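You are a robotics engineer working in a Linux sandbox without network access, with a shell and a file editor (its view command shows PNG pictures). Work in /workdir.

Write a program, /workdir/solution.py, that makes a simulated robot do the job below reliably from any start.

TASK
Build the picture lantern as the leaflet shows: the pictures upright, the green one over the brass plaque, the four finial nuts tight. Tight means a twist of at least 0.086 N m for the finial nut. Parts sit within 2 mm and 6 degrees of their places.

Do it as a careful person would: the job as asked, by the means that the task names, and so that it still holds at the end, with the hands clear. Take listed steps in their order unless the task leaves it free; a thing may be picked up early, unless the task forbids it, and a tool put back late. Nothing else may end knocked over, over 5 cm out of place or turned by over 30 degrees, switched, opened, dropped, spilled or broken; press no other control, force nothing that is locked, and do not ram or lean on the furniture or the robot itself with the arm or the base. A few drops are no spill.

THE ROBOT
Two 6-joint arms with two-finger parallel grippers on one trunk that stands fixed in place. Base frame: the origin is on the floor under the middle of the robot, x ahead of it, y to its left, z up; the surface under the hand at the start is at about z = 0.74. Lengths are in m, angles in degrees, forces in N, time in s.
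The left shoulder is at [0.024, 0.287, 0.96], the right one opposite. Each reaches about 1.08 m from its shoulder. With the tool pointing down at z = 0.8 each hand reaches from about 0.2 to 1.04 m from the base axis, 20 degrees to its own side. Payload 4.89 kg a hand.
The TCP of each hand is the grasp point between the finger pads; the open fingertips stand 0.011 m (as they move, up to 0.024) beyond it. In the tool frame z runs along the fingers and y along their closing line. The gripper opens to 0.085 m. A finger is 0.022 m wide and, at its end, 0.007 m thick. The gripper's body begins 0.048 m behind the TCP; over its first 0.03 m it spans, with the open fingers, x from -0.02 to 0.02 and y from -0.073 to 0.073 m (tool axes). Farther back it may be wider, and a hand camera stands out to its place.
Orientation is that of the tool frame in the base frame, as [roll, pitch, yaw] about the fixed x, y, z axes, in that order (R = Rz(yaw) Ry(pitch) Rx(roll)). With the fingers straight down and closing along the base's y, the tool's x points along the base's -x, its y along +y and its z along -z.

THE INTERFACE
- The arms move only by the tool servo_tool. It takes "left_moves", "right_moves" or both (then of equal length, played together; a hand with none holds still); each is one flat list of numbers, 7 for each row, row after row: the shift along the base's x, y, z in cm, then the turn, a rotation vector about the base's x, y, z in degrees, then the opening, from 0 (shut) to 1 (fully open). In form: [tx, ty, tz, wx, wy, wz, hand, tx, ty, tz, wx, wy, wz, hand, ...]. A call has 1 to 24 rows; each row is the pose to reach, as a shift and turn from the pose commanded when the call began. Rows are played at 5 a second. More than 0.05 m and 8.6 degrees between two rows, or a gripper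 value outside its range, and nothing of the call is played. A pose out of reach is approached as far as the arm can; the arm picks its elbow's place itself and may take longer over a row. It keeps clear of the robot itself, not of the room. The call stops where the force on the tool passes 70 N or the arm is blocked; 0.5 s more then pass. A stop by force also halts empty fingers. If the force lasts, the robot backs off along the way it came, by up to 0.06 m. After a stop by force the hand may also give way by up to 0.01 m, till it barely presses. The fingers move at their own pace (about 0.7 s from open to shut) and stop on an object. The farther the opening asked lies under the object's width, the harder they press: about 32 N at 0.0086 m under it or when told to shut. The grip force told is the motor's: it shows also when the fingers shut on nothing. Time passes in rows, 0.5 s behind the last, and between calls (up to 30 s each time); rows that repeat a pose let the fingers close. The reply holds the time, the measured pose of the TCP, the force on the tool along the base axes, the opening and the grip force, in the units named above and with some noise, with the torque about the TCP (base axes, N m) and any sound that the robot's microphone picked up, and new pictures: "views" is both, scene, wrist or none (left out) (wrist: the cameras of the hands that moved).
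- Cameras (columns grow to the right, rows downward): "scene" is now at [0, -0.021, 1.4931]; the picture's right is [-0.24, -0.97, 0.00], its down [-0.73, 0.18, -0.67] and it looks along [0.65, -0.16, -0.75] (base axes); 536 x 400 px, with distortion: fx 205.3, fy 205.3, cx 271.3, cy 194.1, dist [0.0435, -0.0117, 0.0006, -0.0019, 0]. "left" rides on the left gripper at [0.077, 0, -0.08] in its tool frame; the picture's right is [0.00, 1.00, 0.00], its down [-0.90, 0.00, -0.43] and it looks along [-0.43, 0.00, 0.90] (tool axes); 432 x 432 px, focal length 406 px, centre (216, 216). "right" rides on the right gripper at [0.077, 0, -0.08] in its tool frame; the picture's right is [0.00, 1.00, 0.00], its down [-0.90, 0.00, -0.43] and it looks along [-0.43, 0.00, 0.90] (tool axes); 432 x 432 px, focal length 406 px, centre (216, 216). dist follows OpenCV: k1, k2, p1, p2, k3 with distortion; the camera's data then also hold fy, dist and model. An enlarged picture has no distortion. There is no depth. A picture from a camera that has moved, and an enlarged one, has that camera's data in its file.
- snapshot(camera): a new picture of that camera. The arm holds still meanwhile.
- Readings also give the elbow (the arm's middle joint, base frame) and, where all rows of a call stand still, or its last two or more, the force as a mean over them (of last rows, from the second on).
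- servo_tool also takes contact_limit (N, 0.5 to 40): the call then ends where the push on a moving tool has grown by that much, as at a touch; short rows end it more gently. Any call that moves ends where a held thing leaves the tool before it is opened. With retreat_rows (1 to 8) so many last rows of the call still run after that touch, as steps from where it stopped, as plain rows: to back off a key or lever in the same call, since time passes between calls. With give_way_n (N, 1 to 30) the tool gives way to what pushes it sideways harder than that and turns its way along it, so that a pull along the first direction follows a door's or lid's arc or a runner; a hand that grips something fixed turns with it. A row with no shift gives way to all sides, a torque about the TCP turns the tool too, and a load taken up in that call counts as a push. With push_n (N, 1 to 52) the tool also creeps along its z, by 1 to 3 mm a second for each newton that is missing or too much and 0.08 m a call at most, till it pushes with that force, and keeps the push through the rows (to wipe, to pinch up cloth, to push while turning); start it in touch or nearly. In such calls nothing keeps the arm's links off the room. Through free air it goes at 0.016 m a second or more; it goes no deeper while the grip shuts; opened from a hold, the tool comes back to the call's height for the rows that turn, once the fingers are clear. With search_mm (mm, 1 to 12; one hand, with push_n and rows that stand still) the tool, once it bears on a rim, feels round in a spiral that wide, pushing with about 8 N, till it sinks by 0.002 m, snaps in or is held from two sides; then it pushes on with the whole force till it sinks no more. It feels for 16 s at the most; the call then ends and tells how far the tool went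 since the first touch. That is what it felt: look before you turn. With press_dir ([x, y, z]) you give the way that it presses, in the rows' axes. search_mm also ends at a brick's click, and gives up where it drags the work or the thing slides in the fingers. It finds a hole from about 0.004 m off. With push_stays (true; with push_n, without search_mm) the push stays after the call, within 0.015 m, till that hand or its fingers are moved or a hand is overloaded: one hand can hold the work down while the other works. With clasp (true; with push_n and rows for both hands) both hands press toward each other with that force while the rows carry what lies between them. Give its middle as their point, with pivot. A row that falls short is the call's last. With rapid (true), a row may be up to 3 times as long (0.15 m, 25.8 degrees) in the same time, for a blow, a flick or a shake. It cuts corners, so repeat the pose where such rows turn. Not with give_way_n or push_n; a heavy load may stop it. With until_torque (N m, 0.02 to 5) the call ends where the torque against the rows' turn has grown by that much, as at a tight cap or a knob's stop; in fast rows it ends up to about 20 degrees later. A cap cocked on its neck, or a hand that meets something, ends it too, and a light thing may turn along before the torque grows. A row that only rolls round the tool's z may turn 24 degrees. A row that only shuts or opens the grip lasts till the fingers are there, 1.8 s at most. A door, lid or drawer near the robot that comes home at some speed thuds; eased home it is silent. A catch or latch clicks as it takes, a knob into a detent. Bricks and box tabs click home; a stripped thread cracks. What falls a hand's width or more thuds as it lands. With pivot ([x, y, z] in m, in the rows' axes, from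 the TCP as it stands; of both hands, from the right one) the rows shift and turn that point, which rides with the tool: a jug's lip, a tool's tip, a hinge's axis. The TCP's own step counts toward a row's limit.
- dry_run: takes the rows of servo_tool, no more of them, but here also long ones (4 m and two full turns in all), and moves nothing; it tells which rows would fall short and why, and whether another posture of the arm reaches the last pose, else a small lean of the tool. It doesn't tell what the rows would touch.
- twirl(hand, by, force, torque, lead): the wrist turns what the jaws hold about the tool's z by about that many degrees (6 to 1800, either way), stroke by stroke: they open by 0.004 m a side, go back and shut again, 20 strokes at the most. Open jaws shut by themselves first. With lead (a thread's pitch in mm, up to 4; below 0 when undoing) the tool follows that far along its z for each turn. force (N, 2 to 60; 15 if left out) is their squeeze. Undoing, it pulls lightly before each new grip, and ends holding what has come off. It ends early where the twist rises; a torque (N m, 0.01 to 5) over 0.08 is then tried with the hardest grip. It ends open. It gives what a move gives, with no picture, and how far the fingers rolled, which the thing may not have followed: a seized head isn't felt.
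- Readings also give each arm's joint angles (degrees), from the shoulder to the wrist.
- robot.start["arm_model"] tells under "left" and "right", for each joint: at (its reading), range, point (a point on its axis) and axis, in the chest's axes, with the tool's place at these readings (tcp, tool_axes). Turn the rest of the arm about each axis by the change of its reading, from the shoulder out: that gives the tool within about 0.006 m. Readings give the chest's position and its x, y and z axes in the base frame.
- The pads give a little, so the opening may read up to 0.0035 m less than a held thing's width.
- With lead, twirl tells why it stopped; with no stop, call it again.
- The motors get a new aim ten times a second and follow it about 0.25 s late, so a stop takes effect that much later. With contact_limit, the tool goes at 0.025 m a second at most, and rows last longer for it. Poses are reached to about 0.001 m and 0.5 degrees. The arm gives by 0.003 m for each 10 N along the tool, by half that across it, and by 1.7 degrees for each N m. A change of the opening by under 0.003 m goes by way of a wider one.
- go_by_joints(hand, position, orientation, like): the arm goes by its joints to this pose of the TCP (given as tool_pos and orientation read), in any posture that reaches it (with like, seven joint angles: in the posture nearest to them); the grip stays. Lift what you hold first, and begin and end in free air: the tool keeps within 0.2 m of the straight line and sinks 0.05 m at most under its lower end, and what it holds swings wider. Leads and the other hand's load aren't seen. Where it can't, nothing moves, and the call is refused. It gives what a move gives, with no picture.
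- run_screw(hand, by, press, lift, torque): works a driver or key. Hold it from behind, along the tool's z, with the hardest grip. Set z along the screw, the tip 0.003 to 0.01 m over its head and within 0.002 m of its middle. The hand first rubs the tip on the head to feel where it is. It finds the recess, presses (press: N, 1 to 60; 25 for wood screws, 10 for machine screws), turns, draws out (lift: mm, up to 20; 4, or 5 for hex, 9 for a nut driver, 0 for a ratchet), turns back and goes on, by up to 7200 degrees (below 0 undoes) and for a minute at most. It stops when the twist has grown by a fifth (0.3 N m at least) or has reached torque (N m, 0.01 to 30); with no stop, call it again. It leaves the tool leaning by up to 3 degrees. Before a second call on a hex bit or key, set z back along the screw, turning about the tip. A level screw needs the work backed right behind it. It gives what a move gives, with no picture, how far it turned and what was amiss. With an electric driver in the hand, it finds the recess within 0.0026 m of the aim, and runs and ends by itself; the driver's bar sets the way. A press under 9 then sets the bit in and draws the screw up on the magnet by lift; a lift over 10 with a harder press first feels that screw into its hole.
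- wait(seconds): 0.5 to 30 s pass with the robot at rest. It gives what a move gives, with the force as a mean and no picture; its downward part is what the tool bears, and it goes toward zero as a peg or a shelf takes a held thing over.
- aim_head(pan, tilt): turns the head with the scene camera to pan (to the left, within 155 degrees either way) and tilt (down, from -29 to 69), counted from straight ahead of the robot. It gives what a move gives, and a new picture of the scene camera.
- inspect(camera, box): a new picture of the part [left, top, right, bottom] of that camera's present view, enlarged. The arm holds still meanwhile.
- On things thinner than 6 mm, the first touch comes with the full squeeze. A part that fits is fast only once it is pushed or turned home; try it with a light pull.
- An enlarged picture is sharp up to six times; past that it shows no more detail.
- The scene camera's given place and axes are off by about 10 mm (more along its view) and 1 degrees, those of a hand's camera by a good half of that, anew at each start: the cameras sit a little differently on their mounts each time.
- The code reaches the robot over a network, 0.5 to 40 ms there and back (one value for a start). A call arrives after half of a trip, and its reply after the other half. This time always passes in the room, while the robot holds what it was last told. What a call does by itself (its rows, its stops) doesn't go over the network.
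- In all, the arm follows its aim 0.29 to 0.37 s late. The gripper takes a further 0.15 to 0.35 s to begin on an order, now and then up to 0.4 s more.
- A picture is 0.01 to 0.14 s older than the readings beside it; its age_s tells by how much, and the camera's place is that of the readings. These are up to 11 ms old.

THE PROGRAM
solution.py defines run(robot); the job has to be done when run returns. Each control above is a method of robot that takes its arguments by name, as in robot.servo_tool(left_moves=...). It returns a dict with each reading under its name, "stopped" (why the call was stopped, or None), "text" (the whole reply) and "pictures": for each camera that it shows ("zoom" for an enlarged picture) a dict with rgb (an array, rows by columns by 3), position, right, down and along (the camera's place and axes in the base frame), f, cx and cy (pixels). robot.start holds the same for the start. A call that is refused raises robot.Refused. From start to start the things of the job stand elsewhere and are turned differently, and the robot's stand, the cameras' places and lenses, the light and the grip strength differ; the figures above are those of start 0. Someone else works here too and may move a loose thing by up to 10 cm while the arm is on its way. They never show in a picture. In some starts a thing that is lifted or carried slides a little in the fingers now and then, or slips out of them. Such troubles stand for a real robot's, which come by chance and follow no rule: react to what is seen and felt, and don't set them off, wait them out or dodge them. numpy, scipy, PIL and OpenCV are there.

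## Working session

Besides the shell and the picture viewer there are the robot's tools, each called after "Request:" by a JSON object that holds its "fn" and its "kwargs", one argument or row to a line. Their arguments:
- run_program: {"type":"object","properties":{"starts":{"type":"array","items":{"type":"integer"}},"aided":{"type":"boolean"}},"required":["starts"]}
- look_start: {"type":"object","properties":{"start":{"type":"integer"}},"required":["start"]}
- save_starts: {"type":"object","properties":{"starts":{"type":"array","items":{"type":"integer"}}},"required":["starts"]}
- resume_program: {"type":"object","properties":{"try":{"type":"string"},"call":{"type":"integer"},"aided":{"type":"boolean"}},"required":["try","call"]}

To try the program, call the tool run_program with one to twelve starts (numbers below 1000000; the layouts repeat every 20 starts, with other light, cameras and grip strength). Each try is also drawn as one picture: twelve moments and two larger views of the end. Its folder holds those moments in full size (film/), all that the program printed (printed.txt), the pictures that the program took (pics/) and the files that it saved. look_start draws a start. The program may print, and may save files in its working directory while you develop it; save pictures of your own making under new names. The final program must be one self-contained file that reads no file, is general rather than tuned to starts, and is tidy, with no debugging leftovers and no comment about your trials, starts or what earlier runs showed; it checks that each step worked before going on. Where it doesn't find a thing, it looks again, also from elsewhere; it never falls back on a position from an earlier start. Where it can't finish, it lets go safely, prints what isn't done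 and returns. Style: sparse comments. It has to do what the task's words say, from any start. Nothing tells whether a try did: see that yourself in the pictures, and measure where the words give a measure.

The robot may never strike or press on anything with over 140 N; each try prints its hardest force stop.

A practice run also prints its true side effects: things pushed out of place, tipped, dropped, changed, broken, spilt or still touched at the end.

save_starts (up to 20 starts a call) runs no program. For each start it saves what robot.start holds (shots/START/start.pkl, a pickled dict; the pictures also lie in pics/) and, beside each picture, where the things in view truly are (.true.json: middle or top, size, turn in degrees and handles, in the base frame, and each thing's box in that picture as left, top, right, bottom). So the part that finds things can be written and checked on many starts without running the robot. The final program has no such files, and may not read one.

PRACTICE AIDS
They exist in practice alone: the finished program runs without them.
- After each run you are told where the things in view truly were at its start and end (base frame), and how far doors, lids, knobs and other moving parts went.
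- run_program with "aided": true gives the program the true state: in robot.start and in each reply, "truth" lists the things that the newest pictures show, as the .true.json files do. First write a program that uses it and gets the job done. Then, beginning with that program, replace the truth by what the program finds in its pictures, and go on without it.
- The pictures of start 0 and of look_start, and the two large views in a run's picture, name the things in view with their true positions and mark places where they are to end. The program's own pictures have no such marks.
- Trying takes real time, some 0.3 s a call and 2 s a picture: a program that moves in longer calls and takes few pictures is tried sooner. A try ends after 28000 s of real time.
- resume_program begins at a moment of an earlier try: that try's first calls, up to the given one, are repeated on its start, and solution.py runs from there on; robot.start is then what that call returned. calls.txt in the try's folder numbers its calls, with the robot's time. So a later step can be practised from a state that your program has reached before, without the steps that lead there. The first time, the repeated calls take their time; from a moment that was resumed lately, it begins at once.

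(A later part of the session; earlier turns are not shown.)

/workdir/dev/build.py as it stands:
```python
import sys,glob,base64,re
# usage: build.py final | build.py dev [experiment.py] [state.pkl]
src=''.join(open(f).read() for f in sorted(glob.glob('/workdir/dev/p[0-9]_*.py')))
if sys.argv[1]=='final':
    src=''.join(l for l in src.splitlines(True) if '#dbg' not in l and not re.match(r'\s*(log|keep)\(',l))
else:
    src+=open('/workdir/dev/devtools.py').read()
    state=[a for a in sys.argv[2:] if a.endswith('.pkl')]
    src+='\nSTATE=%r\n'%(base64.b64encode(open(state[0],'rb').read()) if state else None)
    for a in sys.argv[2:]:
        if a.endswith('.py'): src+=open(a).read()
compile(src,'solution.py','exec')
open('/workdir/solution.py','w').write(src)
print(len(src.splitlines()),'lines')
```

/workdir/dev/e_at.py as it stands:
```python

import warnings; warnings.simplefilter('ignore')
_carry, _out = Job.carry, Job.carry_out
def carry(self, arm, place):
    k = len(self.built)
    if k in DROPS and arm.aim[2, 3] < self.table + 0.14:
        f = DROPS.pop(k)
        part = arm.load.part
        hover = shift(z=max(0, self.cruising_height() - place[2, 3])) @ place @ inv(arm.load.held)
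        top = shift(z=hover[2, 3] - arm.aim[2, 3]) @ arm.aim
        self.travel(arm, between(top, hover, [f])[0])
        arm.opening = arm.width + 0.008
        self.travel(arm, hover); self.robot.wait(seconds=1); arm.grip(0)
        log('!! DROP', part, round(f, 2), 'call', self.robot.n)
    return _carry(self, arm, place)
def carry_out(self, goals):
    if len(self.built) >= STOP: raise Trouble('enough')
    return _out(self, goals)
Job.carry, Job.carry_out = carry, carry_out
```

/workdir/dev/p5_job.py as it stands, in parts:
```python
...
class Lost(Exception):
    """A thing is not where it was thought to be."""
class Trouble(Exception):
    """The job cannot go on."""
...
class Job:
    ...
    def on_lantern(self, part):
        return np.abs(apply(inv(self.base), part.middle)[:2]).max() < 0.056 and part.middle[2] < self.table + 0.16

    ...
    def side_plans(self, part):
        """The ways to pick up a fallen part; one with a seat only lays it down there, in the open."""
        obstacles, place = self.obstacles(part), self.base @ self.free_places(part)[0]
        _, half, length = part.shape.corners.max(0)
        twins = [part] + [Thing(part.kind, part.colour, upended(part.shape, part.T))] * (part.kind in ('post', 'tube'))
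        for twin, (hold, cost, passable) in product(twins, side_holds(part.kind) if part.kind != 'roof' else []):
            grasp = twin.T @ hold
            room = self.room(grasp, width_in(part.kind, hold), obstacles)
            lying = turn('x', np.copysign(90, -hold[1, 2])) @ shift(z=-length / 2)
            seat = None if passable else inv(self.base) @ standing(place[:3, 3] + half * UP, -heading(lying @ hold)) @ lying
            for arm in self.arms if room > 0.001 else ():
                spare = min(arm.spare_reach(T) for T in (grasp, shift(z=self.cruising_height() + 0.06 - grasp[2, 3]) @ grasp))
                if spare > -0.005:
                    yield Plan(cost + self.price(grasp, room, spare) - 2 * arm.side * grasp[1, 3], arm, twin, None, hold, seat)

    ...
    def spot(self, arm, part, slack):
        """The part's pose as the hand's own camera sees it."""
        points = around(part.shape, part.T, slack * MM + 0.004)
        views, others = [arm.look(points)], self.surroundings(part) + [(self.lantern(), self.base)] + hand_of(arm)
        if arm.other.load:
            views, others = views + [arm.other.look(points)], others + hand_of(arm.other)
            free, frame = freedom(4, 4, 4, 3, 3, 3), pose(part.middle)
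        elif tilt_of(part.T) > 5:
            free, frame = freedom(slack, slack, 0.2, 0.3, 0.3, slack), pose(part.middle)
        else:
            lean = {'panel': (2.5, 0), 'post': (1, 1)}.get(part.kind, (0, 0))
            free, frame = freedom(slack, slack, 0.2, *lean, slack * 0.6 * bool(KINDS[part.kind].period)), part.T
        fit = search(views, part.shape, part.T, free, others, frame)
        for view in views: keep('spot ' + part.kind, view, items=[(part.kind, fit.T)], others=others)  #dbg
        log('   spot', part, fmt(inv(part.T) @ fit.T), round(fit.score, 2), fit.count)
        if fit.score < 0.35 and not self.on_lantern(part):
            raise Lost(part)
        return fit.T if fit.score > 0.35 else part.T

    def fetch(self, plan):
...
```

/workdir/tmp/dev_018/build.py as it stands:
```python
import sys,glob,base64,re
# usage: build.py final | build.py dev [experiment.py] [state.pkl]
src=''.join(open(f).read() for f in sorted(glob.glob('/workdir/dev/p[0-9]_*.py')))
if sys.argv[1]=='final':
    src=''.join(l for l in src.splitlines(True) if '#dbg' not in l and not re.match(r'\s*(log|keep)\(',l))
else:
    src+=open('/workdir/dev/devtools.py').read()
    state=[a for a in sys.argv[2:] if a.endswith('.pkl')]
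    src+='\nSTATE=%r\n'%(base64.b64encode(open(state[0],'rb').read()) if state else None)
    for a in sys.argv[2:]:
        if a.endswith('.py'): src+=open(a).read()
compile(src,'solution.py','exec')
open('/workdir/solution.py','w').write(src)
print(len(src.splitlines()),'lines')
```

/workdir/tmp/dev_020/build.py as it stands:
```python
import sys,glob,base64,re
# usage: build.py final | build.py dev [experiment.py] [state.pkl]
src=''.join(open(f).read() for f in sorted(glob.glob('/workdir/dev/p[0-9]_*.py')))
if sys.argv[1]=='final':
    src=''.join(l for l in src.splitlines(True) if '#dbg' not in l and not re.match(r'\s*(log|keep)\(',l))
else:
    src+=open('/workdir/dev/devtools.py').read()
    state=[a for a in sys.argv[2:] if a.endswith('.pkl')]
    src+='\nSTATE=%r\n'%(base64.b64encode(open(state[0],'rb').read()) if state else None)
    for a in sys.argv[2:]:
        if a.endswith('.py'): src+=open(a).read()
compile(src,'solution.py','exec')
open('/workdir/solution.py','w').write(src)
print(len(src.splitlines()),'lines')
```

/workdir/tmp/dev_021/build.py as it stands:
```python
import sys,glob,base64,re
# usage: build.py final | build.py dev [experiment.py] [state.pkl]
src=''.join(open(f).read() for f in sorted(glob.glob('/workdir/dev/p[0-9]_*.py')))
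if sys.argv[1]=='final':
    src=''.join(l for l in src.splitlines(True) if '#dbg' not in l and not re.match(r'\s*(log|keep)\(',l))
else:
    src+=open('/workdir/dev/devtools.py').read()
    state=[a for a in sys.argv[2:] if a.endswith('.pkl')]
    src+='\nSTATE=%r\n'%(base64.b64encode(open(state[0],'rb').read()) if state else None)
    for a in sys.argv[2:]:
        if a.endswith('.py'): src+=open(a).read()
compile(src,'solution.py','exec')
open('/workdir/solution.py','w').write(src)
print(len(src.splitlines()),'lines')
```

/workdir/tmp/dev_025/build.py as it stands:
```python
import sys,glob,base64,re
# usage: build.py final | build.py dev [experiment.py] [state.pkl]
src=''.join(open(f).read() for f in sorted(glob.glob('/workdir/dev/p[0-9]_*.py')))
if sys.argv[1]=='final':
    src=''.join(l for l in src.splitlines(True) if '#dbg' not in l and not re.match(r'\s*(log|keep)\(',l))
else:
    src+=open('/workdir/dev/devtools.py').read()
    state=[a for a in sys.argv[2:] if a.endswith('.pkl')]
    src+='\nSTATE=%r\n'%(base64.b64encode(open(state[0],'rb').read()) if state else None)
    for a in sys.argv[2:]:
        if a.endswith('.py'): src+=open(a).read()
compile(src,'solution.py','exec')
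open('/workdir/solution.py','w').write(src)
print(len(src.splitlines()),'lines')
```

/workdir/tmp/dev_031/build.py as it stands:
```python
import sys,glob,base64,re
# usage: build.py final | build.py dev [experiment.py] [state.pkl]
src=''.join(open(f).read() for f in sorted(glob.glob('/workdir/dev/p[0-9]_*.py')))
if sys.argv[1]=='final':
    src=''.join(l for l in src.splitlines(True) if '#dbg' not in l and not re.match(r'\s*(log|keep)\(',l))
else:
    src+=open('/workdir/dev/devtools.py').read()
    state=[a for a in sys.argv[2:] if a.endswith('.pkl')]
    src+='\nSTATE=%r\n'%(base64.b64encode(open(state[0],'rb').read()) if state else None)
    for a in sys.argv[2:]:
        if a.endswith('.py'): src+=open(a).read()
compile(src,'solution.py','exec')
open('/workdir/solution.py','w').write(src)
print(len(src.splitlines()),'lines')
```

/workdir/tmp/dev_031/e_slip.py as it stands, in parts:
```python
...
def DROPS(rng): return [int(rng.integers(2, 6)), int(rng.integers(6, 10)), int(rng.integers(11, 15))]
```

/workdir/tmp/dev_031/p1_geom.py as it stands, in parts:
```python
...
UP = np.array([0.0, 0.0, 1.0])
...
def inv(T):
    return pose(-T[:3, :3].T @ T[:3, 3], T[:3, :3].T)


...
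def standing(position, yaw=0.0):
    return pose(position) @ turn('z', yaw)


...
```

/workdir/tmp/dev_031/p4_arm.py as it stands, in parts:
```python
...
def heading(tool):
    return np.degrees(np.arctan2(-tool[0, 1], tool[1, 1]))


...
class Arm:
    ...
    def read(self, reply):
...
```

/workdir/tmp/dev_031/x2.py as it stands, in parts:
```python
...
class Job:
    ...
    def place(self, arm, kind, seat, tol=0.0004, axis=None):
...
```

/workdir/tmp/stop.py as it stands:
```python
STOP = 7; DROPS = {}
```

```bash
cd /workdir; grep -v "base by\|settle\|touch\|perched\|find lantern\|STOCK" $(ls -d runs/* | tail -1)/log.txt | sed 's/post \[[^;]*; //g; s/nut \[[^;]*;* *//g' | cut -c1-400; python3 dev/build.py dev dev/e_at.py tmp/stop.py runs/031_start162/state_built6.pkl
```

```text
== saved ready at call 191 time 404.8
PLAN blue panel  left cost 3.79 headings -2 -80 lean 0 call 191 404.8
   spot blue panel [ 6.44 -2.86 -0.  ] mm [-0.41 -0.   -0.08] deg 0.36 131
   spot blue panel [ 0.61  1.54 -0.01] mm [-2.12 -0.   -0.18] deg 0.23 155
!! LOST blue panel call 200
TRUTH base [0.602, -0.049, 0.799] y10 t0; light [0.602, -0.049, 0.774] y-151 t0; tube [0.603, -0.048, 0.79] y51 t0; green panel [0.766, 0.135, 0.786] y-2 t4; yellow panel [0.769, 0.24, 0.786] y-2 t2; orange panel [0.764, 0.085, 0.786] y-2 t2; blue panel [0.747, 0.151, 0.784] y-2 t20; roof [0.463, -0.301, 0.76] y-176 t0; 
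   examine blue panel tilt 160 [0.747 0.148 0.799] 0.51 -> 0.52 [747.4  164.82 745.51] mm [-19.73   0.27 178.41] deg
== saved lost229 at call 229 time 482.0
SIDE blue panel left cost 12.38 heading -92 tilt 40 hold [ -0.   -11.32  27.54] mm [180.  60. -90.] deg call 229
   spot blue panel [ 0.9  -0.54 -0.45] mm [-0.48 -0.37  1.23] deg 0.97 196
   spot blue panel [0. 0. 0.] mm [0. 0. 0.] deg 0.0 0
!! LOST blue panel call 237
TRUTH base [0.602, -0.049, 0.799] y10 t0; tube [0.603, -0.048, 0.79] y51 t0; green panel [0.766, 0.135, 0.786] y-2 t4; yellow panel [0.769, 0.24, 0.786] y-2 t2; orange panel [0.764, 0.085, 0.786] y-2 t2; blue panel [0.747, 0.151, 0.784] y-2 t20; roof [0.463, -0.301, 0.76] y-176 t0; rack [0.767, 0.164, 0.752] y-92 t0
   examine blue panel tilt 163 [0.746 0.149 0.795] 0.5 -> 0.53 [747.41 165.1  745.34] mm [-19.83   0.2  178.37] deg
== saved lost266 at call 266 time 560.9
SIDE blue panel left cost 13.92 heading -92 tilt 40 hold [ -0.   -12.79  40.89] mm [180.  60. -90.] deg call 266
   spot blue panel [ 1.23 -0.07 -0.1 ] mm [-0.43 -0.32  0.85] deg 0.97 190
   spot blue panel [0. 0. 0.] mm [0. 0. 0.] deg 0.0 0
!! LOST blue panel call 274
TRUTH base [0.602, -0.049, 0.799] y10 t0; tube [0.603, -0.048, 0.79] y51 t0; green panel [0.766, 0.135, 0.786] y-2 t4; yellow panel [0.769, 0.24, 0.786] y-2 t2; orange panel [0.764, 0.085, 0.786] y-2 t2; blue panel [0.747, 0.151, 0.784] y-2 t20; roof [0.463, -0.301, 0.76] y-176 t0; rack [0.767, 0.164, 0.752] y-92 t0
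   examine blue panel tilt 161 [0.746 0.148 0.8  ] 0.53 -> 0.52 [747.35 165.26 745.27] mm [-19.89   0.13 178.39] deg
== saved lost303 at call 303 time 637.4
SIDE blue panel left cost 14.38 heading -92 tilt 40 hold [ -0.   -11.32  27.54] mm [180.  60. -90.] deg call 303
   spot blue panel [ 0.88 -0.03  0.  ] mm [-0.39 -0.26  0.74] deg 0.97 196
   spot blue panel [0. 0. 0.] mm [0. 0. 0.] deg 0.0 0
!! LOST blue panel call 311
TRUTH base [0.602, -0.049, 0.799] y10 t0; tube [0.603, -0.048, 0.79] y51 t0; green panel [0.766, 0.135, 0.786] y-2 t4; yellow panel [0.769, 0.24, 0.786] y-2 t2; orange panel [0.764, 0.085, 0.786] y-2 t2; blue panel [0.747, 0.151, 0.784] y-2 t20; roof [0.463, -0.301, 0.76] y-176 t0; rack [0.767, 0.164, 0.752] y-92 t0
   examine blue panel tilt 161 [0.752 0.146 0.818] 0.41 -> 0.42 [746.79 133.37 829.18] mm [158.84  -0.19 178.57] deg
== saved lost340 at call 340 time 713.9
SIDE blue panel left cost 12.44 heading -91 tilt 54 hold [ 0.   14.27 29.68] mm [ -0. -75.  90.] deg call 340
   spot blue panel [1.09 0.49 0.49] mm [ 0.18 -0.28  0.53] deg 0.84 178
   spot blue panel [0. 0. 0.] mm [0. 0. 0.] deg 0.0 0
!! LOST blue panel call 348
TRUTH base [0.602, -0.049, 0.799] y10 t0; tube [0.603, -0.048, 0.79] y51 t0; green panel [0.766, 0.135, 0.786] y-2 t4; yellow panel [0.769, 0.24, 0.786] y-2 t2; orange panel [0.764, 0.085, 0.786] y-2 t2; blue panel [0.747, 0.151, 0.784] y-2 t20; roof [0.463, -0.301, 0.76] y-176 t0; rack [0.767, 0.164, 0.752] y-92 t0
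   examine blue panel tilt 21 [0.747 0.152 0.787] 0.5 -> 0.52 [747.41 165.12 745.17] mm [-19.82   0.22 178.41] deg
== saved lost377 at call 377 time 788.8
SIDE blue panel left cost 15.84 heading -92 tilt 40 hold [ -0.   -12.79  40.89] mm [180.  60. -90.] deg call 377
   spot blue panel [ 1.1  -0.35 -0.01] mm [-0.43 -0.33  0.91] deg 0.96 189
   spot blue panel [0. 0. 0.] mm [0. 0. 0.] deg 0.0 0
!! LOST blue panel call 385
TRUTH base [0.602, -0.049, 0.799] y10 t0; tube [0.603, -0.048, 0.79] y51 t0; green panel [0.766, 0.135, 0.786] y-2 t4; yellow panel [0.769, 0.24, 0.786] y-2 t2; orange panel [0.764, 0.085, 0.786] y-2 t2; blue panel [0.747, 0.151, 0.784] y-2 t20; roof [0.463, -0.301, 0.76] y-176 t0; rack [0.767, 0.164, 0.752] y-92 t0
   examine blue panel tilt 172 [0.766 0.139 0.791] 0.55 -> 0.5 [747.27 165.01 745.48] mm [-19.84   0.08 178.33] deg
== saved lost414 at call 414 time 863.7
SIDE blue panel left cost 16.32 heading -92 tilt 40 hold [ -0.   -11.32  27.54] mm [180.  60. -90.] deg call 414
   spot blue panel [ 0.64 -0.2  -0.21] mm [-0.4  -0.23  0.62] deg 0.97 197
   spot blue panel [0. 0. 0.] mm [0. 0. 0.] deg 0.0 0
!! LOST blue panel call 422
TRUTH base [0.602, -0.049, 0.799] y10 t0; tube [0.603, -0.048, 0.79] y51 t0; green panel [0.766, 0.135, 0.786] y-2 t4; yellow panel [0.769, 0.24, 0.786] y-2 t2; orange panel [0.764, 0.085, 0.786] y-2 t2; blue panel [0.747, 0.151, 0.784] y-2 t20; roof [0.463, -0.301, 0.76] y-176 t0; rack [0.767, 0.164, 0.752] y-92 t0
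   examine blue panel tilt 163 [0.747 0.15  0.792] 0.49 -> 0.41 [747.   133.16 828.79] mm [158.63  -0.27 178.72] deg
== saved lost451 at call 451 time 937.8
SIDE blue panel left cost 14.35 heading -91 tilt 54 hold [ 0.   12.63 30.12] mm [ -0. -75.  90.] deg call 451
   spot blue panel [1.35 0.89 0.47] mm [ 0.25 -0.39  0.92] deg 0.86 177
   spot blue panel [0. 0. 0.] mm [0. 0. 0.] deg 0.0 0
!! LOST blue panel call 459
TRUTH base [0.602, -0.049, 0.799] y10 t0; tube [0.603, -0.048, 0.79] y51 t0; green panel [0.766, 0.135, 0.786] y-2 t4; yellow panel [0.769, 0.24, 0.786] y-2 t2; orange panel [0.764, 0.085, 0.786] y-2 t2; blue panel [0.747, 0.151, 0.784] y-2 t20; roof [0.463, -0.301, 0.76] y-176 t0; rack [0.767, 0.164, 0.752] y-92 t0
   examine blue panel tilt 17 [0.746 0.15  0.797] 0.52 -> 0.51 [747.47 165.1  745.38] mm [-19.82   0.19 178.36] deg
== saved lost488 at call 488 time 1012.7
SIDE blue panel left cost 18.36 heading -92 tilt 40 hold [ -0.   -11.32  27.54] mm [180.  60. -90.] deg call 488
   spot blue panel [ 1.12 -0.27 -0.45] mm [-0.43 -0.32  0.95] deg 0.97 192
   spot blue panel [0. 0. 0.] mm [0. 0. 0.] deg 0.0 0
!! LOST blue panel call 496
TRUTH base [0.602, -0.049, 0.799] y10 t0; tube [0.603, -0.048, 0.79] y51 t0; green panel [0.766, 0.135, 0.786] y-2 t4; yellow panel [0.769, 0.24, 0.786] y-2 t2; orange panel [0.764, 0.085, 0.786] y-2 t2; blue panel [0.747, 0.151, 0.784] y-2 t20; roof [0.463, -0.301, 0.76] y-176 t0; rack [0.767, 0.164, 0.752] y-92 t0
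   examine blue panel tilt 23 [0.746 0.15  0.793] 0.53 -> 0.52 [747.49 164.94 745.29] mm [-19.76   0.24 178.4 ] deg
== saved lost525 at call 525 time 1089.1
Stopped: the blue panel could not be put in its place.
TRUTH base [0.602, -0.049, 0.799] y10 t0; tube [0.603, -0.048, 0.79] y51 t0; green panel [0.766, 0.135, 0.786] y-2 t4; yellow panel [0.769, 0.24, 0.786] y-2 t2; orange panel [0.764, 0.085, 0.786] y-2 t2; blue panel [0.747, 0.151, 0.784] y-2 t20; roof [0.463, -0.301, 0.76] y-176 t0; 
Not done: blue panel, orange panel, yellow panel, green panel, roof, nut, nut, nut, nut.
1832 lines
```

Request:
{"fn": "resume_program", "kwargs": {
  "try": "031_start162",
  "call": 442,
  "aided": true
}}

```text
start 162: the program ran to its end; ended at 1586 s after 342 calls; force stops 0; side effects: none; picture: runs/035_start162/film.png
truly, at the start (base frame, m): lantern base middle [0.79, 0.007, 0.799], turned -130.0 degrees; battery tea light middle [0.606, -0.236, 0.758], turned -120.0 degrees; diffuser tube middle [0.511, -0.129, 0.77], turned -135.0 degrees; corner post middle [0.817, -0.201, 0.792], turned -89.0 degrees; corner post middle [0.817, -0.246, 0.792], turned -89.0 degrees; corner post middle [0.817, -0.291, 0.792], turned -89.0 degrees; corner post middle [0.818, -0.336, 0.792], turned -89.0 degrees; spring panel middle [0.83, 0.284, 0.786], turned 18.0 degrees; summer panel middle [0.798, 0.383, 0.786], turned 18.0 degrees; autumn panel middle [0.845, 0.235, 0.786], turned 18.0 degrees; winter panel middle [0.813, 0.336, 0.786], turned 18.0 degrees; lantern roof middle [0.705, -0.194, 0.76], turned -91.0 degrees; finial nut middle [0.514, -0.066, 0.752], turned 15.0 degrees; finial nut middle [0.633, 0.191, 0.752], turned -111.0 degrees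; finial nut middle [0.665, 0.072, 0.752], turned -154.0 degrees; finial nut middle [0.651, 0.26, 0.752], turned 38.0 degrees
truly, at the end (base frame, m): lantern base middle [0.79, 0.009, 0.799], turned -130.0 degrees; diffuser tube middle [0.791, 0.008, 0.79], turned -177.0 degrees; corner post middle [0.786, 0.065, 0.8], turned -130.0 degrees; corner post middle [0.795, -0.048, 0.8], turned 49.0 degrees; corner post middle [0.846, 0.013, 0.8], turned 50.0 degrees; corner post middle [0.734, 0.004, 0.8], turned -131.0 degrees; spring panel middle [0.83, 0.283, 0.786], turned 18.0 degrees; summer panel middle [0.798, 0.383, 0.786], turned 18.0 degrees; autumn panel middle [0.845, 0.235, 0.786], turned 18.0 degrees; winter panel middle [0.5, 0.261, 0.742], turned -90.0 degrees; lantern roof middle [0.705, -0.194, 0.76], turned -91.0 degrees; finial nut middle [0.514, -0.066, 0.752], turned 15.0 degrees; finial nut middle [0.633, 0.191, 0.752], turned -111.0 degrees; finial nut middle [0.651, 0.26, 0.752], turned 38.0 degrees
Stopped: the blue panel could not be put in its place.
Not done: blue panel, orange panel, yellow panel, green panel, roof, nut, nut, nut, nut.
```

```bash
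cd /workdir; grep -v "base by\|settle\|touch\|perched\|find lantern\|STOCK" $(ls -d runs/* | tail -1)/log.txt | sed 's/post \[[^;]*; //g; s/nut \[[^;]*;* *//g' | cut -c1-400; python3 dev/build.py final
```

```text
== saved ready at call 417 time 879.1
PLAN blue panel  left cost 3.48 headings 18 -41 lean 0 call 417 879.1
   spot blue panel [-6.94  6.59  0.  ] mm [-0.17 -0.   -0.09] deg 0.4 169
   spot blue panel [ 0.14 -0.91  0.  ] mm [2.66 0.   0.08] deg 0.16 163
!! LOST blue panel call 423
TRUTH base [0.79, 0.009, 0.799] y-130 t0; light [0.79, 0.008, 0.774] y-165 t0; tube [0.791, 0.008, 0.79] y-177 t0; green panel [0.83, 0.283, 0.786] y18 t4; yellow panel [0.798, 0.383, 0.786] y18 t2; orange panel [0.845, 0.235, 0.786] y18 t2; blue panel [0.816, 0.295, 0.785] y15 t19; roof [0.705, -0.194, 0.76] y-91 t0; 
   examine blue panel tilt 5 [0.829 0.283 0.786] 0.38 -> 0.6 [813.51 307.33 744.89] mm [ -18.26    0.07 -165.09] deg
== saved lost452 at call 452 time 949.7
SIDE blue panel left cost 13.26 heading -75 tilt 42 hold [ -0.   -12.79  40.89] mm [180.  60. -90.] deg call 452
   spot blue panel [ 0.4  -0.02 -0.12] mm [-0.17 -0.1   0.18] deg 0.97 151
   spot blue panel [0. 0. 0.] mm [0. 0. 0.] deg 0.0 0
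!! LOST blue panel call 460
TRUTH base [0.79, 0.009, 0.799] y-130 t0; tube [0.791, 0.008, 0.79] y-177 t0; green panel [0.83, 0.283, 0.786] y18 t4; yellow panel [0.798, 0.383, 0.786] y18 t2; orange panel [0.845, 0.235, 0.786] y18 t2; blue panel [0.816, 0.295, 0.785] y15 t19; roof [0.705, -0.194, 0.76] y-91 t0; rack [0.821, 0.31, 0.752] y-72 t0; leaflet [1.004, 0.019, 0.873] y-92 t0
   examine blue panel tilt 3 [0.828 0.285 0.786] 0.38 -> 0.61 [813.15 307.32 744.81] mm [ -18.34    0.02 -165.01] deg
      upright 0.11 [828.94 283.41 744.59] mm [  -4.98    0.01 -162.32] deg
== saved lost489 at call 489 time 1025.8
SIDE blue panel left cost 15.15 heading -75 tilt 42 hold [ -0.   -12.79  40.89] mm [180.  60. -90.] deg call 489
   spot blue panel [-0.06  0.13  0.13] mm [-0.1  -0.01  0.09] deg 0.97 151
   spot blue panel [0. 0. 0.] mm [0. 0. 0.] deg 0.0 0
!! LOST blue panel call 497
TRUTH base [0.79, 0.009, 0.799] y-130 t0; tube [0.791, 0.008, 0.79] y-177 t0; green panel [0.83, 0.283, 0.786] y18 t4; yellow panel [0.798, 0.383, 0.786] y18 t2; orange panel [0.845, 0.235, 0.786] y18 t2; blue panel [0.816, 0.295, 0.785] y15 t19; roof [0.705, -0.194, 0.76] y-91 t0; rack [0.821, 0.31, 0.752] y-72 t0; leaflet [1.004, 0.019, 0.873] y-92 t0
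   examine blue panel tilt 159 [0.822 0.293 0.79 ] 0.46 -> 0.61 [813.62 307.34 744.74] mm [18.22 -0.18 15.04] deg
== saved lost526 at call 526 time 1102.2
SIDE blue panel left cost 17.24 heading -75 tilt 42 hold [ 0.   12.79 40.89] mm [180.  60.  90.] deg call 526
   spot blue panel [-0.49 -0.23  0.04] mm [0.17 0.15 0.41] deg 0.97 151
   spot blue panel [0. 0. 0.] mm [0. 0. 0.] deg 0.0 0
!! LOST blue panel call 534
TRUTH base [0.79, 0.009, 0.799] y-130 t0; tube [0.791, 0.008, 0.79] y-177 t0; green panel [0.83, 0.283, 0.786] y18 t4; yellow panel [0.798, 0.383, 0.786] y18 t2; orange panel [0.845, 0.235, 0.786] y18 t2; blue panel [0.816, 0.295, 0.785] y15 t19; roof [0.705, -0.194, 0.76] y-91 t0; rack [0.821, 0.31, 0.752] y-72 t0; leaflet [1.004, 0.019, 0.873] y-92 t0
   examine blue panel tilt 19 [0.816 0.294 0.787] 0.56 -> 0.56 [813.12 307.16 744.96] mm [18.25 -0.12 15.11] deg
== saved lost563 at call 563 time 1177.8
SIDE blue panel left cost 19.16 heading -75 tilt 42 hold [ 0.   12.79 40.89] mm [180.  60.  90.] deg call 563
   spot blue panel [ 0.3  -0.07 -0.3 ] mm [ 0.17  0.04 -0.21] deg 0.97 150
   spot blue panel [0. 0. 0.] mm [0. 0. 0.] deg 0.0 0
!! LOST blue panel call 571
TRUTH base [0.79, 0.009, 0.799] y-130 t0; tube [0.791, 0.008, 0.79] y-177 t0; green panel [0.83, 0.283, 0.786] y18 t4; yellow panel [0.798, 0.383, 0.786] y18 t2; orange panel [0.845, 0.235, 0.786] y18 t2; blue panel [0.816, 0.295, 0.785] y15 t19; roof [0.705, -0.194, 0.76] y-91 t0; rack [0.821, 0.31, 0.752] y-72 t0; leaflet [1.004, 0.019, 0.873] y-92 t0
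   examine blue panel tilt 158 [0.817 0.291 0.791] 0.47 -> 0.54 [813.38 307.33 744.79] mm [18.23 -0.17 15.04] deg
== saved lost600 at call 600 time 1253.9
SIDE blue panel left cost 21.23 heading -75 tilt 42 hold [ 0.   12.79 40.89] mm [180.  60.  90.] deg call 600
   spot blue panel [-0.35 -0.26  0.04] mm [0.23 0.12 0.29] deg 0.97 153
   spot blue panel [0. 0. 0.] mm [0. 0. 0.] deg 0.0 0
!! LOST blue panel call 608
TRUTH base [0.79, 0.009, 0.799] y-130 t0; tube [0.791, 0.008, 0.79] y-177 t0; green panel [0.83, 0.283, 0.786] y18 t4; yellow panel [0.798, 0.383, 0.786] y18 t2; orange panel [0.845, 0.235, 0.786] y18 t2; blue panel [0.816, 0.295, 0.785] y15 t19; roof [0.705, -0.194, 0.76] y-91 t0; rack [0.821, 0.31, 0.752] y-72 t0; leaflet [1.004, 0.019, 0.873] y-92 t0
   examine blue panel tilt 161 [0.816 0.294 0.787] 0.55 -> 0.56 [820.03 281.11 826.66] mm [ 161.09    0.02 -164.9 ] deg
== saved lost637 at call 637 time 1329.4
SIDE blue panel left cost 11.68 heading -75 tilt 41 hold [-0.   -7.86 25.54] mm [180.  60. -90.] deg call 637
   spot blue panel [-0.23  0.86  0.28] mm [ 0.07 -0.01  0.04] deg 0.9 166
   spot blue panel [0. 0. 0.] mm [0. 0. 0.] deg 0.0 0
!! LOST blue panel call 645
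TRUTH base [0.79, 0.009, 0.799] y-130 t0; tube [0.791, 0.008, 0.79] y-177 t0; green panel [0.83, 0.283, 0.786] y18 t4; yellow panel [0.798, 0.383, 0.786] y18 t2; orange panel [0.845, 0.235, 0.786] y18 t2; blue panel [0.816, 0.295, 0.785] y15 t19; roof [0.705, -0.194, 0.76] y-91 t0; rack [0.821, 0.31, 0.752] y-72 t0; leaflet [1.004, 0.019, 0.873] y-92 t0
   examine blue panel tilt 18 [0.816 0.293 0.791] 0.56 -> 0.53 [813.24 307.33 744.85] mm [ -18.3     0.12 -164.81] deg
== saved lost674 at call 674 time 1406.0
SIDE blue panel left cost 22.83 heading -75 tilt 27 hold [-0.   -6.41 39.91] mm [180.  45. -90.] deg call 674
   spot blue panel [ 0.05  0.04 -0.2 ] mm [-0.24 -0.12  0.29] deg 0.89 264
   spot blue panel [0. 0. 0.] mm [0. 0. 0.] deg 0.0 0
!! LOST blue panel call 682
TRUTH base [0.79, 0.009, 0.799] y-130 t0; tube [0.791, 0.008, 0.79] y-177 t0; green panel [0.83, 0.283, 0.786] y18 t4; yellow panel [0.798, 0.383, 0.786] y18 t2; orange panel [0.845, 0.235, 0.786] y18 t2; blue panel [0.816, 0.295, 0.785] y15 t19; roof [0.705, -0.194, 0.76] y-91 t0; rack [0.821, 0.31, 0.752] y-72 t0; leaflet [1.004, 0.019, 0.873] y-92 t0
   examine blue panel tilt 19 [0.816 0.295 0.786] 0.61 -> 0.53 [813.28 307.4  744.85] mm [18.23 -0.28 15.18] deg
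== saved lost711 at call 711 time 1481.4
SIDE blue panel left cost 22.90 heading 105 tilt 27 hold [ 0.    6.41 39.91] mm [-180.  -45.  -90.] deg call 711
   spot blue panel [-0.23  0.36 -0.03] mm [ 0.51  0.21 -0.14] deg 0.75 127
   spot blue panel [ 0.07  0.18 -0.08] mm [0.01 0.02 0.13] deg 0.9 21
   gripped 0.0691 [-0.1  -0.03  0.11] [-0.12  0.16 -0.18] mm [-0.05 -0.16 -0.18] deg
!! LOST blue panel call 727
TRUTH base [0.79, 0.009, 0.799] y-130 t0; tube [0.791, 0.008, 0.79] y-177 t0; green panel [0.83, 0.283, 0.786] y18 t4; yellow panel [0.798, 0.383, 0.786] y18 t2; orange panel [0.845, 0.235, 0.786] y18 t2; blue panel [0.5, 0.261, 0.742] y-90 t90; roof [0.705, -0.194, 0.76] y-91 t0; rack [0.821, 0.31, 0.752] y-72 t0
   examine blue panel tilt 90 [0.499 0.261 0.742] 0.84 -> 0.64 [540.96 260.92 740.69] mm [ 89.42  -0.01 -90.01] deg
== saved lost756 at call 756 time 1577.0
Stopped: the blue panel could not be put in its place.
TRUTH base [0.79, 0.009, 0.799] y-130 t0; tube [0.791, 0.008, 0.79] y-177 t0; green panel [0.83, 0.283, 0.786] y18 t4; yellow panel [0.798, 0.383, 0.786] y18 t2; orange panel [0.845, 0.235, 0.786] y18 t2; blue panel [0.5, 0.261, 0.742] y-90 t90; roof [0.705, -0.194, 0.76] y-91 t0; 
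Not done: blue panel, orange panel, yellow panel, green panel, roof, nut, nut, nut, nut.
1704 lines
```

```bash
cd /workdir && python3 - <<'E'
def sub(f,a,b):
    s=open(f).read(); assert s.count(a)==1,(f,a,s.count(a)); open(f,'w').write(s.replace(a,b))
sub('dev/p5_job.py',"""        if fit.score < 0.35 and not self.on_lantern(part):
            raise Lost(part)
        return fit.T if fit.score > 0.35 else part.T
""","""        in_view = fit.count > 20
        if in_view and fit.score < 0.35 and not self.on_lantern(part):
            raise Lost(part)
        return fit.T if in_view and fit.score > 0.35 else part.T
""")
sub('dev/p5_job.py',"""        for twin, (hold, cost, passable) in product(""","""        half_hidden = part.kind == 'panel' and abs(part.T[2, 2]) > 0.5
        for twin, (hold, cost, passable) in product(""")
sub('dev/p5_job.py',"""            seat = None if passable else inv(self.base) @ standing(place[:3, 3] + half * UP, -heading(lying @ hold)) @ lying
""","""            laid = inv(self.base) @ standing(place[:3, 3] + half * UP, -heading(lying @ hold)) @ lying
            seat = None if passable and not half_hidden else laid
""")
sub('dev/e_at.py',"""    if len(self.built) >= STOP: raise Trouble('enough')
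""","""    self.outs = getattr(self, 'outs', 0) + 1
    if len(self.built) >= STOP or self.outs > OUTS: raise Trouble('enough')
""")
E
grep -h "spot " runs/0[23]*/log.txt | awk '{print $NF}' | grep -E '^[0-9]+$' | sort -n | uniq -c | head -12 | tr '\n' ';'; echo
echo "STOP = 7; OUTS = 5; DROPS = {}" > tmp/stop.py; python3 dev/build.py dev dev/e_at.py tmp/stop.py runs/031_start162/state_built6.pkl
```

```text
     15 0;      1 21;      2 71;      1 73;      2 82;      1 84;      1 89;      1 96;      1 97;      1 101;      2 103;      2 106;
1836 lines
```

Request:
{"fn": "resume_program", "kwargs": {
  "try": "031_start162",
  "call": 442,
  "aided": true
}}

```text
start 162: the program ran to its end; ended at 1146 s after 122 calls; force stops 0; side effects: none; picture: runs/036_start162/film.png
truly, at the start (base frame, m): lantern base middle [0.79, 0.007, 0.799], turned -130.0 degrees; battery tea light middle [0.606, -0.236, 0.758], turned -120.0 degrees; diffuser tube middle [0.511, -0.129, 0.77], turned -135.0 degrees; corner post middle [0.817, -0.201, 0.792], turned -89.0 degrees; corner post middle [0.817, -0.246, 0.792], turned -89.0 degrees; corner post middle [0.817, -0.291, 0.792], turned -89.0 degrees; corner post middle [0.818, -0.336, 0.792], turned -89.0 degrees; spring panel middle [0.83, 0.284, 0.786], turned 18.0 degrees; summer panel middle [0.798, 0.383, 0.786], turned 18.0 degrees; autumn panel middle [0.845, 0.235, 0.786], turned 18.0 degrees; winter panel middle [0.813, 0.336, 0.786], turned 18.0 degrees; lantern roof middle [0.705, -0.194, 0.76], turned -91.0 degrees; finial nut middle [0.514, -0.066, 0.752], turned 15.0 degrees; finial nut middle [0.633, 0.191, 0.752], turned -111.0 degrees; finial nut middle [0.665, 0.072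, 0.752], turned -154.0 degrees; finial nut middle [0.651, 0.26, 0.752], turned 38.0 degrees
truly, at the end (base frame, m): lantern base middle [0.79, 0.009, 0.799], turned -130.0 degrees; diffuser tube middle [0.791, 0.008, 0.79], turned -177.0 degrees; corner post middle [0.786, 0.065, 0.8], turned -131.0 degrees; corner post middle [0.795, -0.048, 0.8], turned 49.0 degrees; corner post middle [0.847, 0.013, 0.8], turned 50.0 degrees; corner post middle [0.734, 0.004, 0.8], turned -131.0 degrees; spring panel middle [0.83, 0.283, 0.786], turned 18.0 degrees; summer panel middle [0.798, 0.383, 0.786], turned 18.0 degrees; autumn panel middle [0.845, 0.235, 0.786], turned 18.0 degrees; winter panel middle [0.817, 0.038, 0.801], turned -41.0 degrees; lantern roof middle [0.705, -0.194, 0.76], turned -91.0 degrees; finial nut middle [0.514, -0.066, 0.752], turned 15.0 degrees; finial nut middle [0.633, 0.191, 0.752], turned -111.0 degrees; finial nut middle [0.651, 0.26, 0.752], turned 38.0 degrees
Stopped: enough.
Not done: orange panel, yellow panel, green panel, roof, nut, nut, nut, nut.
```

```bash
cd /workdir; grep -v "base by\|settle\|touch\|perched\|find lantern\|STOCK" $(ls -d runs/* | tail -1)/log.txt | sed 's/post \[[^;]*; //g; s/nut \[[^;]*;* *//g' | cut -c1-340; python3 dev/build.py dev dev/e_at.py tmp/stop.py runs/031_start158/state_built6.pkl
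```

```text
== saved ready at call 417 time 879.1
PLAN blue panel  left cost 3.48 headings 18 -41 lean 0 call 417 879.1
   spot blue panel [-7.17  6.48 -0.  ] mm [-0.23 -0.   -0.09] deg 0.36 178
   spot blue panel [ 0.35 -0.56  0.  ] mm [ 2.76  0.01 -0.02] deg 0.16 162
!! LOST blue panel call 423
TRUTH base [0.79, 0.009, 0.799] y-130 t0; tube [0.791, 0.008, 0.79] y-177 t0; green panel [0.83, 0.283, 0.786] y18 t4; yellow panel [0.798, 0.383, 0.786] y18 t2; orange panel [0.845, 0.235, 0.786] y18 t2; blue panel [0.816, 0.295, 0.785] y15 t19; roof [0.705, -0.194, 0.76] y-91 t0; rack [0.821, 0.31, 0.752] y-72 t0
   examine blue panel tilt 161 [0.816 0.294 0.786] 0.52 -> 0.52 [813.16 307.22 744.88] mm [ -18.23    0.14 -165.  ] deg
== saved lost452 at call 452 time 951.8
SIDE blue panel left cost 13.32 heading -75 tilt 42 hold [ -0.   -12.79  40.89] mm [180.  60. -90.] deg call 452
   spot blue panel [-0.04  0.26  0.05] mm [-0.19 -0.12  0.31] deg 0.97 151
   spot blue panel [0. 0. 0.] mm [0. 0. 0.] deg 0.0 0
   gripped 0.069 [0.03 0.11 0.05] [-0.3  -0.07  0.11] mm [ 0.14 -0.12  0.09] deg
!! LOST blue panel call 468
TRUTH base [0.79, 0.009, 0.799] y-130 t0; tube [0.791, 0.008, 0.79] y-177 t0; green panel [0.83, 0.283, 0.786] y18 t4; yellow panel [0.798, 0.383, 0.786] y18 t2; orange panel [0.845, 0.235, 0.786] y18 t2; blue panel [0.499, 0.26, 0.742] y90 t90; roof [0.705, -0.194, 0.76] y-91 t0; rack [0.821, 0.31, 0.752] y-72 t0
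   examine blue panel tilt 89 [0.499 0.26  0.742] 0.87 -> 0.68 [457.38 260.11 741.09] mm [89.74  0.01 89.85] deg
== saved lost497 at call 497 time 1051.7
SIDE blue panel left cost 4.63 heading -0 tilt 0 hold [ 0.   14.77 46.  ] mm [90. 90.  0.] deg call 497
   spot blue panel [ 0.24 -0.68  0.18] mm [-0.23 -0.05 -0.05] deg 0.77 377
   spot blue panel [-0.26 -0.21 -0.17] mm [-0.03  0.03  0.05] deg 0.79 395
   gripped 0.0686 [-0.39  0.16  2.19] [ 0.02 -0.01 -1.07] mm [-0.07 -0.01  0.  ] deg
PLAN blue panel  right cost 8.64 headings 0 -41 lean 14 call 508 1078.5
   spot blue panel [ 0.33 -0.59 -0.01] mm [ 0.13  0.01 -0.44] deg 0.5 446
   gripped 0.0038 [ 0.12 -0.29 -0.1 ] [ 0.21  0.31 -0.19] mm [ 0.02  0.37 -0.17] deg
   make way left
   held change [0.84 0.51 1.17] mm [-0.16 -1.15  0.15] deg 0.7 233
   wiggled [ 0.73 -0.44  2.19] mm [-0.01 -0.31  0.1 ] deg [-0.2  0.8  2.3]
   face right -40.57648576613374 15 + 15 -10 0
   placed [0.   0.28 0.12] mm [-0.02  0.04 -0.1 ] deg 0.94 112
== saved built7 at call 534 time 1132.1
Stopped: enough.
TRUTH base [0.79, 0.009, 0.799] y-130 t0; tube [0.791, 0.008, 0.79] y-177 t0; green panel [0.83, 0.283, 0.786] y18 t4; yellow panel [0.798, 0.383, 0.786] y18 t2; orange panel [0.845, 0.235, 0.786] y18 t2; blue panel [0.817, 0.038, 0.801] y-41 t0; roof [0.705, -0.194, 0.76] y-91 t0; 
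Not done: orange panel, yellow panel, green panel, roof, nut, nut, nut, nut.
1836 lines
```

Request:
{"fn": "resume_program", "kwargs": {
  "try": "031_start158",
  "call": 216,
  "aided": true
}}

```text
start 158: the program ran to its end; ended at 673 s after 122 calls; force stops 0; side effects: none; picture: runs/037_start158/film.png
truly, at the start (base frame, m): lantern base middle [0.602, -0.049, 0.799], turned 9.0 degrees; battery tea light middle [0.591, -0.228, 0.758], turned -154.0 degrees; diffuser tube middle [0.693, -0.165, 0.77], turned 48.0 degrees; corner post middle [0.763, -0.279, 0.792], turned -97.0 degrees; corner post middle [0.757, -0.324, 0.792], turned -97.0 degrees; corner post middle [0.751, -0.368, 0.792], turned -97.0 degrees; corner post middle [0.745, -0.413, 0.792], turned -97.0 degrees; spring panel middle [0.766, 0.136, 0.786], turned -2.0 degrees; summer panel middle [0.769, 0.24, 0.786], turned -2.0 degrees; autumn panel middle [0.764, 0.085, 0.786], turned -2.0 degrees; winter panel middle [0.767, 0.191, 0.786], turned -2.0 degrees; lantern roof middle [0.463, -0.301, 0.76], turned -176.0 degrees; finial nut middle [0.694, 0.157, 0.752], turned 110.0 degrees; finial nut middle [0.561, 0.049, 0.752], turned -170.0 degrees; finial nut middle [0.526, 0.327, 0.752], turned -67.0 degrees; finial nut middle [0.621, 0.125, 0.752], turned 75.0 degrees
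truly, at the end (base frame, m): lantern base middle [0.602, -0.049, 0.799], turned 10.0 degrees; diffuser tube middle [0.603, -0.048, 0.79], turned 51.0 degrees; corner post middle [0.556, -0.015, 0.8], turned -80.0 degrees; corner post middle [0.635, -0.002, 0.8], turned -170.0 degrees; corner post middle [0.57, -0.094, 0.8], turned -170.0 degrees; corner post middle [0.648, -0.081, 0.8], turned -80.0 degrees; spring panel middle [0.766, 0.136, 0.786], turned -2.0 degrees; summer panel middle [0.769, 0.24, 0.786], turned -2.0 degrees; autumn panel middle [0.764, 0.085, 0.786], turned -2.0 degrees; winter panel middle [0.563, -0.055, 0.801], turned -80.0 degrees; lantern roof middle [0.463, -0.301, 0.76], turned -176.0 degrees; finial nut middle [0.694, 0.157, 0.752], turned 110.0 degrees; finial nut middle [0.561, 0.049, 0.752], turned -170.0 degrees; finial nut middle [0.526, 0.327, 0.752], turned -67.0 degrees; finial nut middle [0.621, 0.125, 0.752], turned 75.0 degrees
Stopped: enough.
Not done: orange panel, yellow panel, green panel, roof, nut, nut, nut, nut.
```

```bash
cd /workdir; grep -v "base by\|settle\|touch\|perched\|find lantern\|STOCK" $(ls -d runs/* | tail -1)/log.txt | sed 's/post \[[^;]*; //g; s/nut \[[^;]*;* *//g' | cut -c1-340; python3 dev/build.py final
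```

```text
== saved ready at call 191 time 404.8
PLAN blue panel  left cost 3.79 headings -2 -80 lean 0 call 191 404.8
   spot blue panel [ 6.54 -2.39 -0.  ] mm [-0.14  0.   -0.04] deg 0.48 184
   spot blue panel [1.22 0.5  0.01] mm [-3.29 -0.01 -0.37] deg 0.22 155
!! LOST blue panel call 197
TRUTH base [0.602, -0.049, 0.799] y10 t0; light [0.602, -0.049, 0.774] y-151 t0; tube [0.603, -0.048, 0.79] y51 t0; green panel [0.766, 0.135, 0.786] y-2 t4; yellow panel [0.769, 0.24, 0.786] y-2 t2; orange panel [0.764, 0.085, 0.786] y-2 t2; blue panel [0.747, 0.151, 0.784] y-2 t20; roof [0.463, -0.301, 0.76] y-176 t0; 
   examine blue panel tilt 7 [0.758 0.141 0.791] 0.45 -> 0.49 [747.54 165.   745.48] mm [19.78 -0.18 -1.67] deg
== saved lost226 at call 226 time 478.6
SIDE blue panel left cost 12.48 heading -92 tilt 40 hold [ 0.   11.32 27.54] mm [180.  60.  90.] deg call 226
   spot blue panel [-0.98  0.4  -0.41] mm [0.45 0.31 0.83] deg 0.97 193
   spot blue panel [0. 0. 0.] mm [0. 0. 0.] deg 0.0 0
   gripped 0.0685 [ 0.08 -0.09 -0.08] [ 0.33  0.2  -0.3 ] mm [-0.01 -0.03  0.21] deg
!! LOST blue panel call 242
TRUTH base [0.602, -0.049, 0.799] y10 t0; tube [0.603, -0.048, 0.79] y51 t0; green panel [0.766, 0.136, 0.786] y-2 t4; yellow panel [0.769, 0.24, 0.786] y-2 t2; orange panel [0.764, 0.085, 0.786] y-2 t2; blue panel [0.48, 0.18, 0.742] y90 t90; roof [0.463, -0.301, 0.76] y-176 t0; rack [0.767, 0.164, 0.752] y-92 t0
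   examine blue panel tilt 90 [0.48  0.18  0.743] 0.82 -> 0.69 [438.26 179.71 741.29] mm [-89.56   0.01 -90.06] deg
== saved lost271 at call 271 time 579.6
SIDE blue panel left cost 4.35 heading -0 tilt 0 hold [ -0.   -14.77  46.  ] mm [-90.  90.   0.] deg call 271
   spot blue panel [0.41 0.59 0.06] mm [-0.02  0.    0.02] deg 0.78 374
   spot blue panel [0.12 0.03 0.2 ] mm [ 0.07 -0.04  0.01] deg 0.84 403
   gripped 0.0688 [-0.59  0.18  2.12] [ 0.21  0.16 -0.57] mm [ 0.04 -0.18  0.03] deg
PLAN blue panel  right cost 8.94 headings -0 -80 lean 0 call 281 603.9
   spot blue panel [0.08 0.71 0.74] mm [-0.44 -0.05  0.29] deg 0.6 455
   gripped 0.0034 [-0.05  0.53  0.29] [-0.75  0.08 -0.36] mm [0.02 0.13 0.02] deg
   make way left
   held change [-0.83  0.72  0.15] mm [0.29 0.5  0.42] deg 0.79 206
   wiggled [-0.14 -1.    1.03] mm [-0.11  0.13  0.14] deg [-0.8 -0.9  1.9]
   face right -80.40139625773033 15 + -15 -10 0
   placed [0.22 0.87 0.13] mm [ 0.18 -0.13  0.11] deg 0.93 118
== saved built7 at call 308 time 659.6
Stopped: enough.
TRUTH base [0.602, -0.049, 0.799] y10 t0; tube [0.603, -0.048, 0.79] y51 t0; green panel [0.766, 0.136, 0.786] y-2 t4; yellow panel [0.769, 0.24, 0.786] y-2 t2; orange panel [0.764, 0.085, 0.786] y-2 t2; blue panel [0.563, -0.055, 0.801] y-80 t0; roof [0.463, -0.301, 0.76] y-176 t0; 
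Not done: orange panel, yellow panel, green panel, roof, nut, nut, nut, nut.
1707 lines
```

```bash
cd /workdir && grep -c "dbg\|truth\|Spy\|DROPS" solution.py; diff tmp/final_032.py solution.py; cp solution.py tmp/final_038.py; cp -r dev tmp/dev_038
```

```text
0
1274a1275
>         bystanders = [thing for thing in self.things if str(thing) != str(goal)]
1278a1280
>             self.things += [thing for thing in bystanders if not self.parts(thing)]
1314c1316,1318
<         source = standing(part.T[:3, 3], yaw_of(part.T)) if tilt_of(part.T) < 5 else part.T
---
>         upright = tilt_of(part.T) < 5
>         source = standing(part.T[:3, 3], yaw_of(part.T)) if upright else part.T
>         least_room = 0.003 if part.kind == 'panel' and not (upright or giver) else 0.001
1319c1323
<             if room < 0.001:
---
>             if room < least_room:
1361a1366
>         half_hidden = part.kind == 'panel' and abs(part.T[2, 2]) > 0.5
1366c1371,1372
<             seat = None if passable else inv(self.base) @ standing(place[:3, 3] + half * UP, -heading(lying @ hold)) @ lying
---
>             laid = inv(self.base) @ standing(place[:3, 3] + half * UP, -heading(lying @ hold)) @ lying
>             seat = None if passable and not half_hidden else laid
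1387c1393,1394
<         if fit.score < 0.35 and not self.on_lantern(part):
---
>         in_view = fit.count > 20
>         if in_view and fit.score < 0.35 and not self.on_lantern(part):
1389c1396
<         return fit.T if fit.score > 0.35 else part.T
---
>         return fit.T if in_view and fit.score > 0.35 else part.T
```

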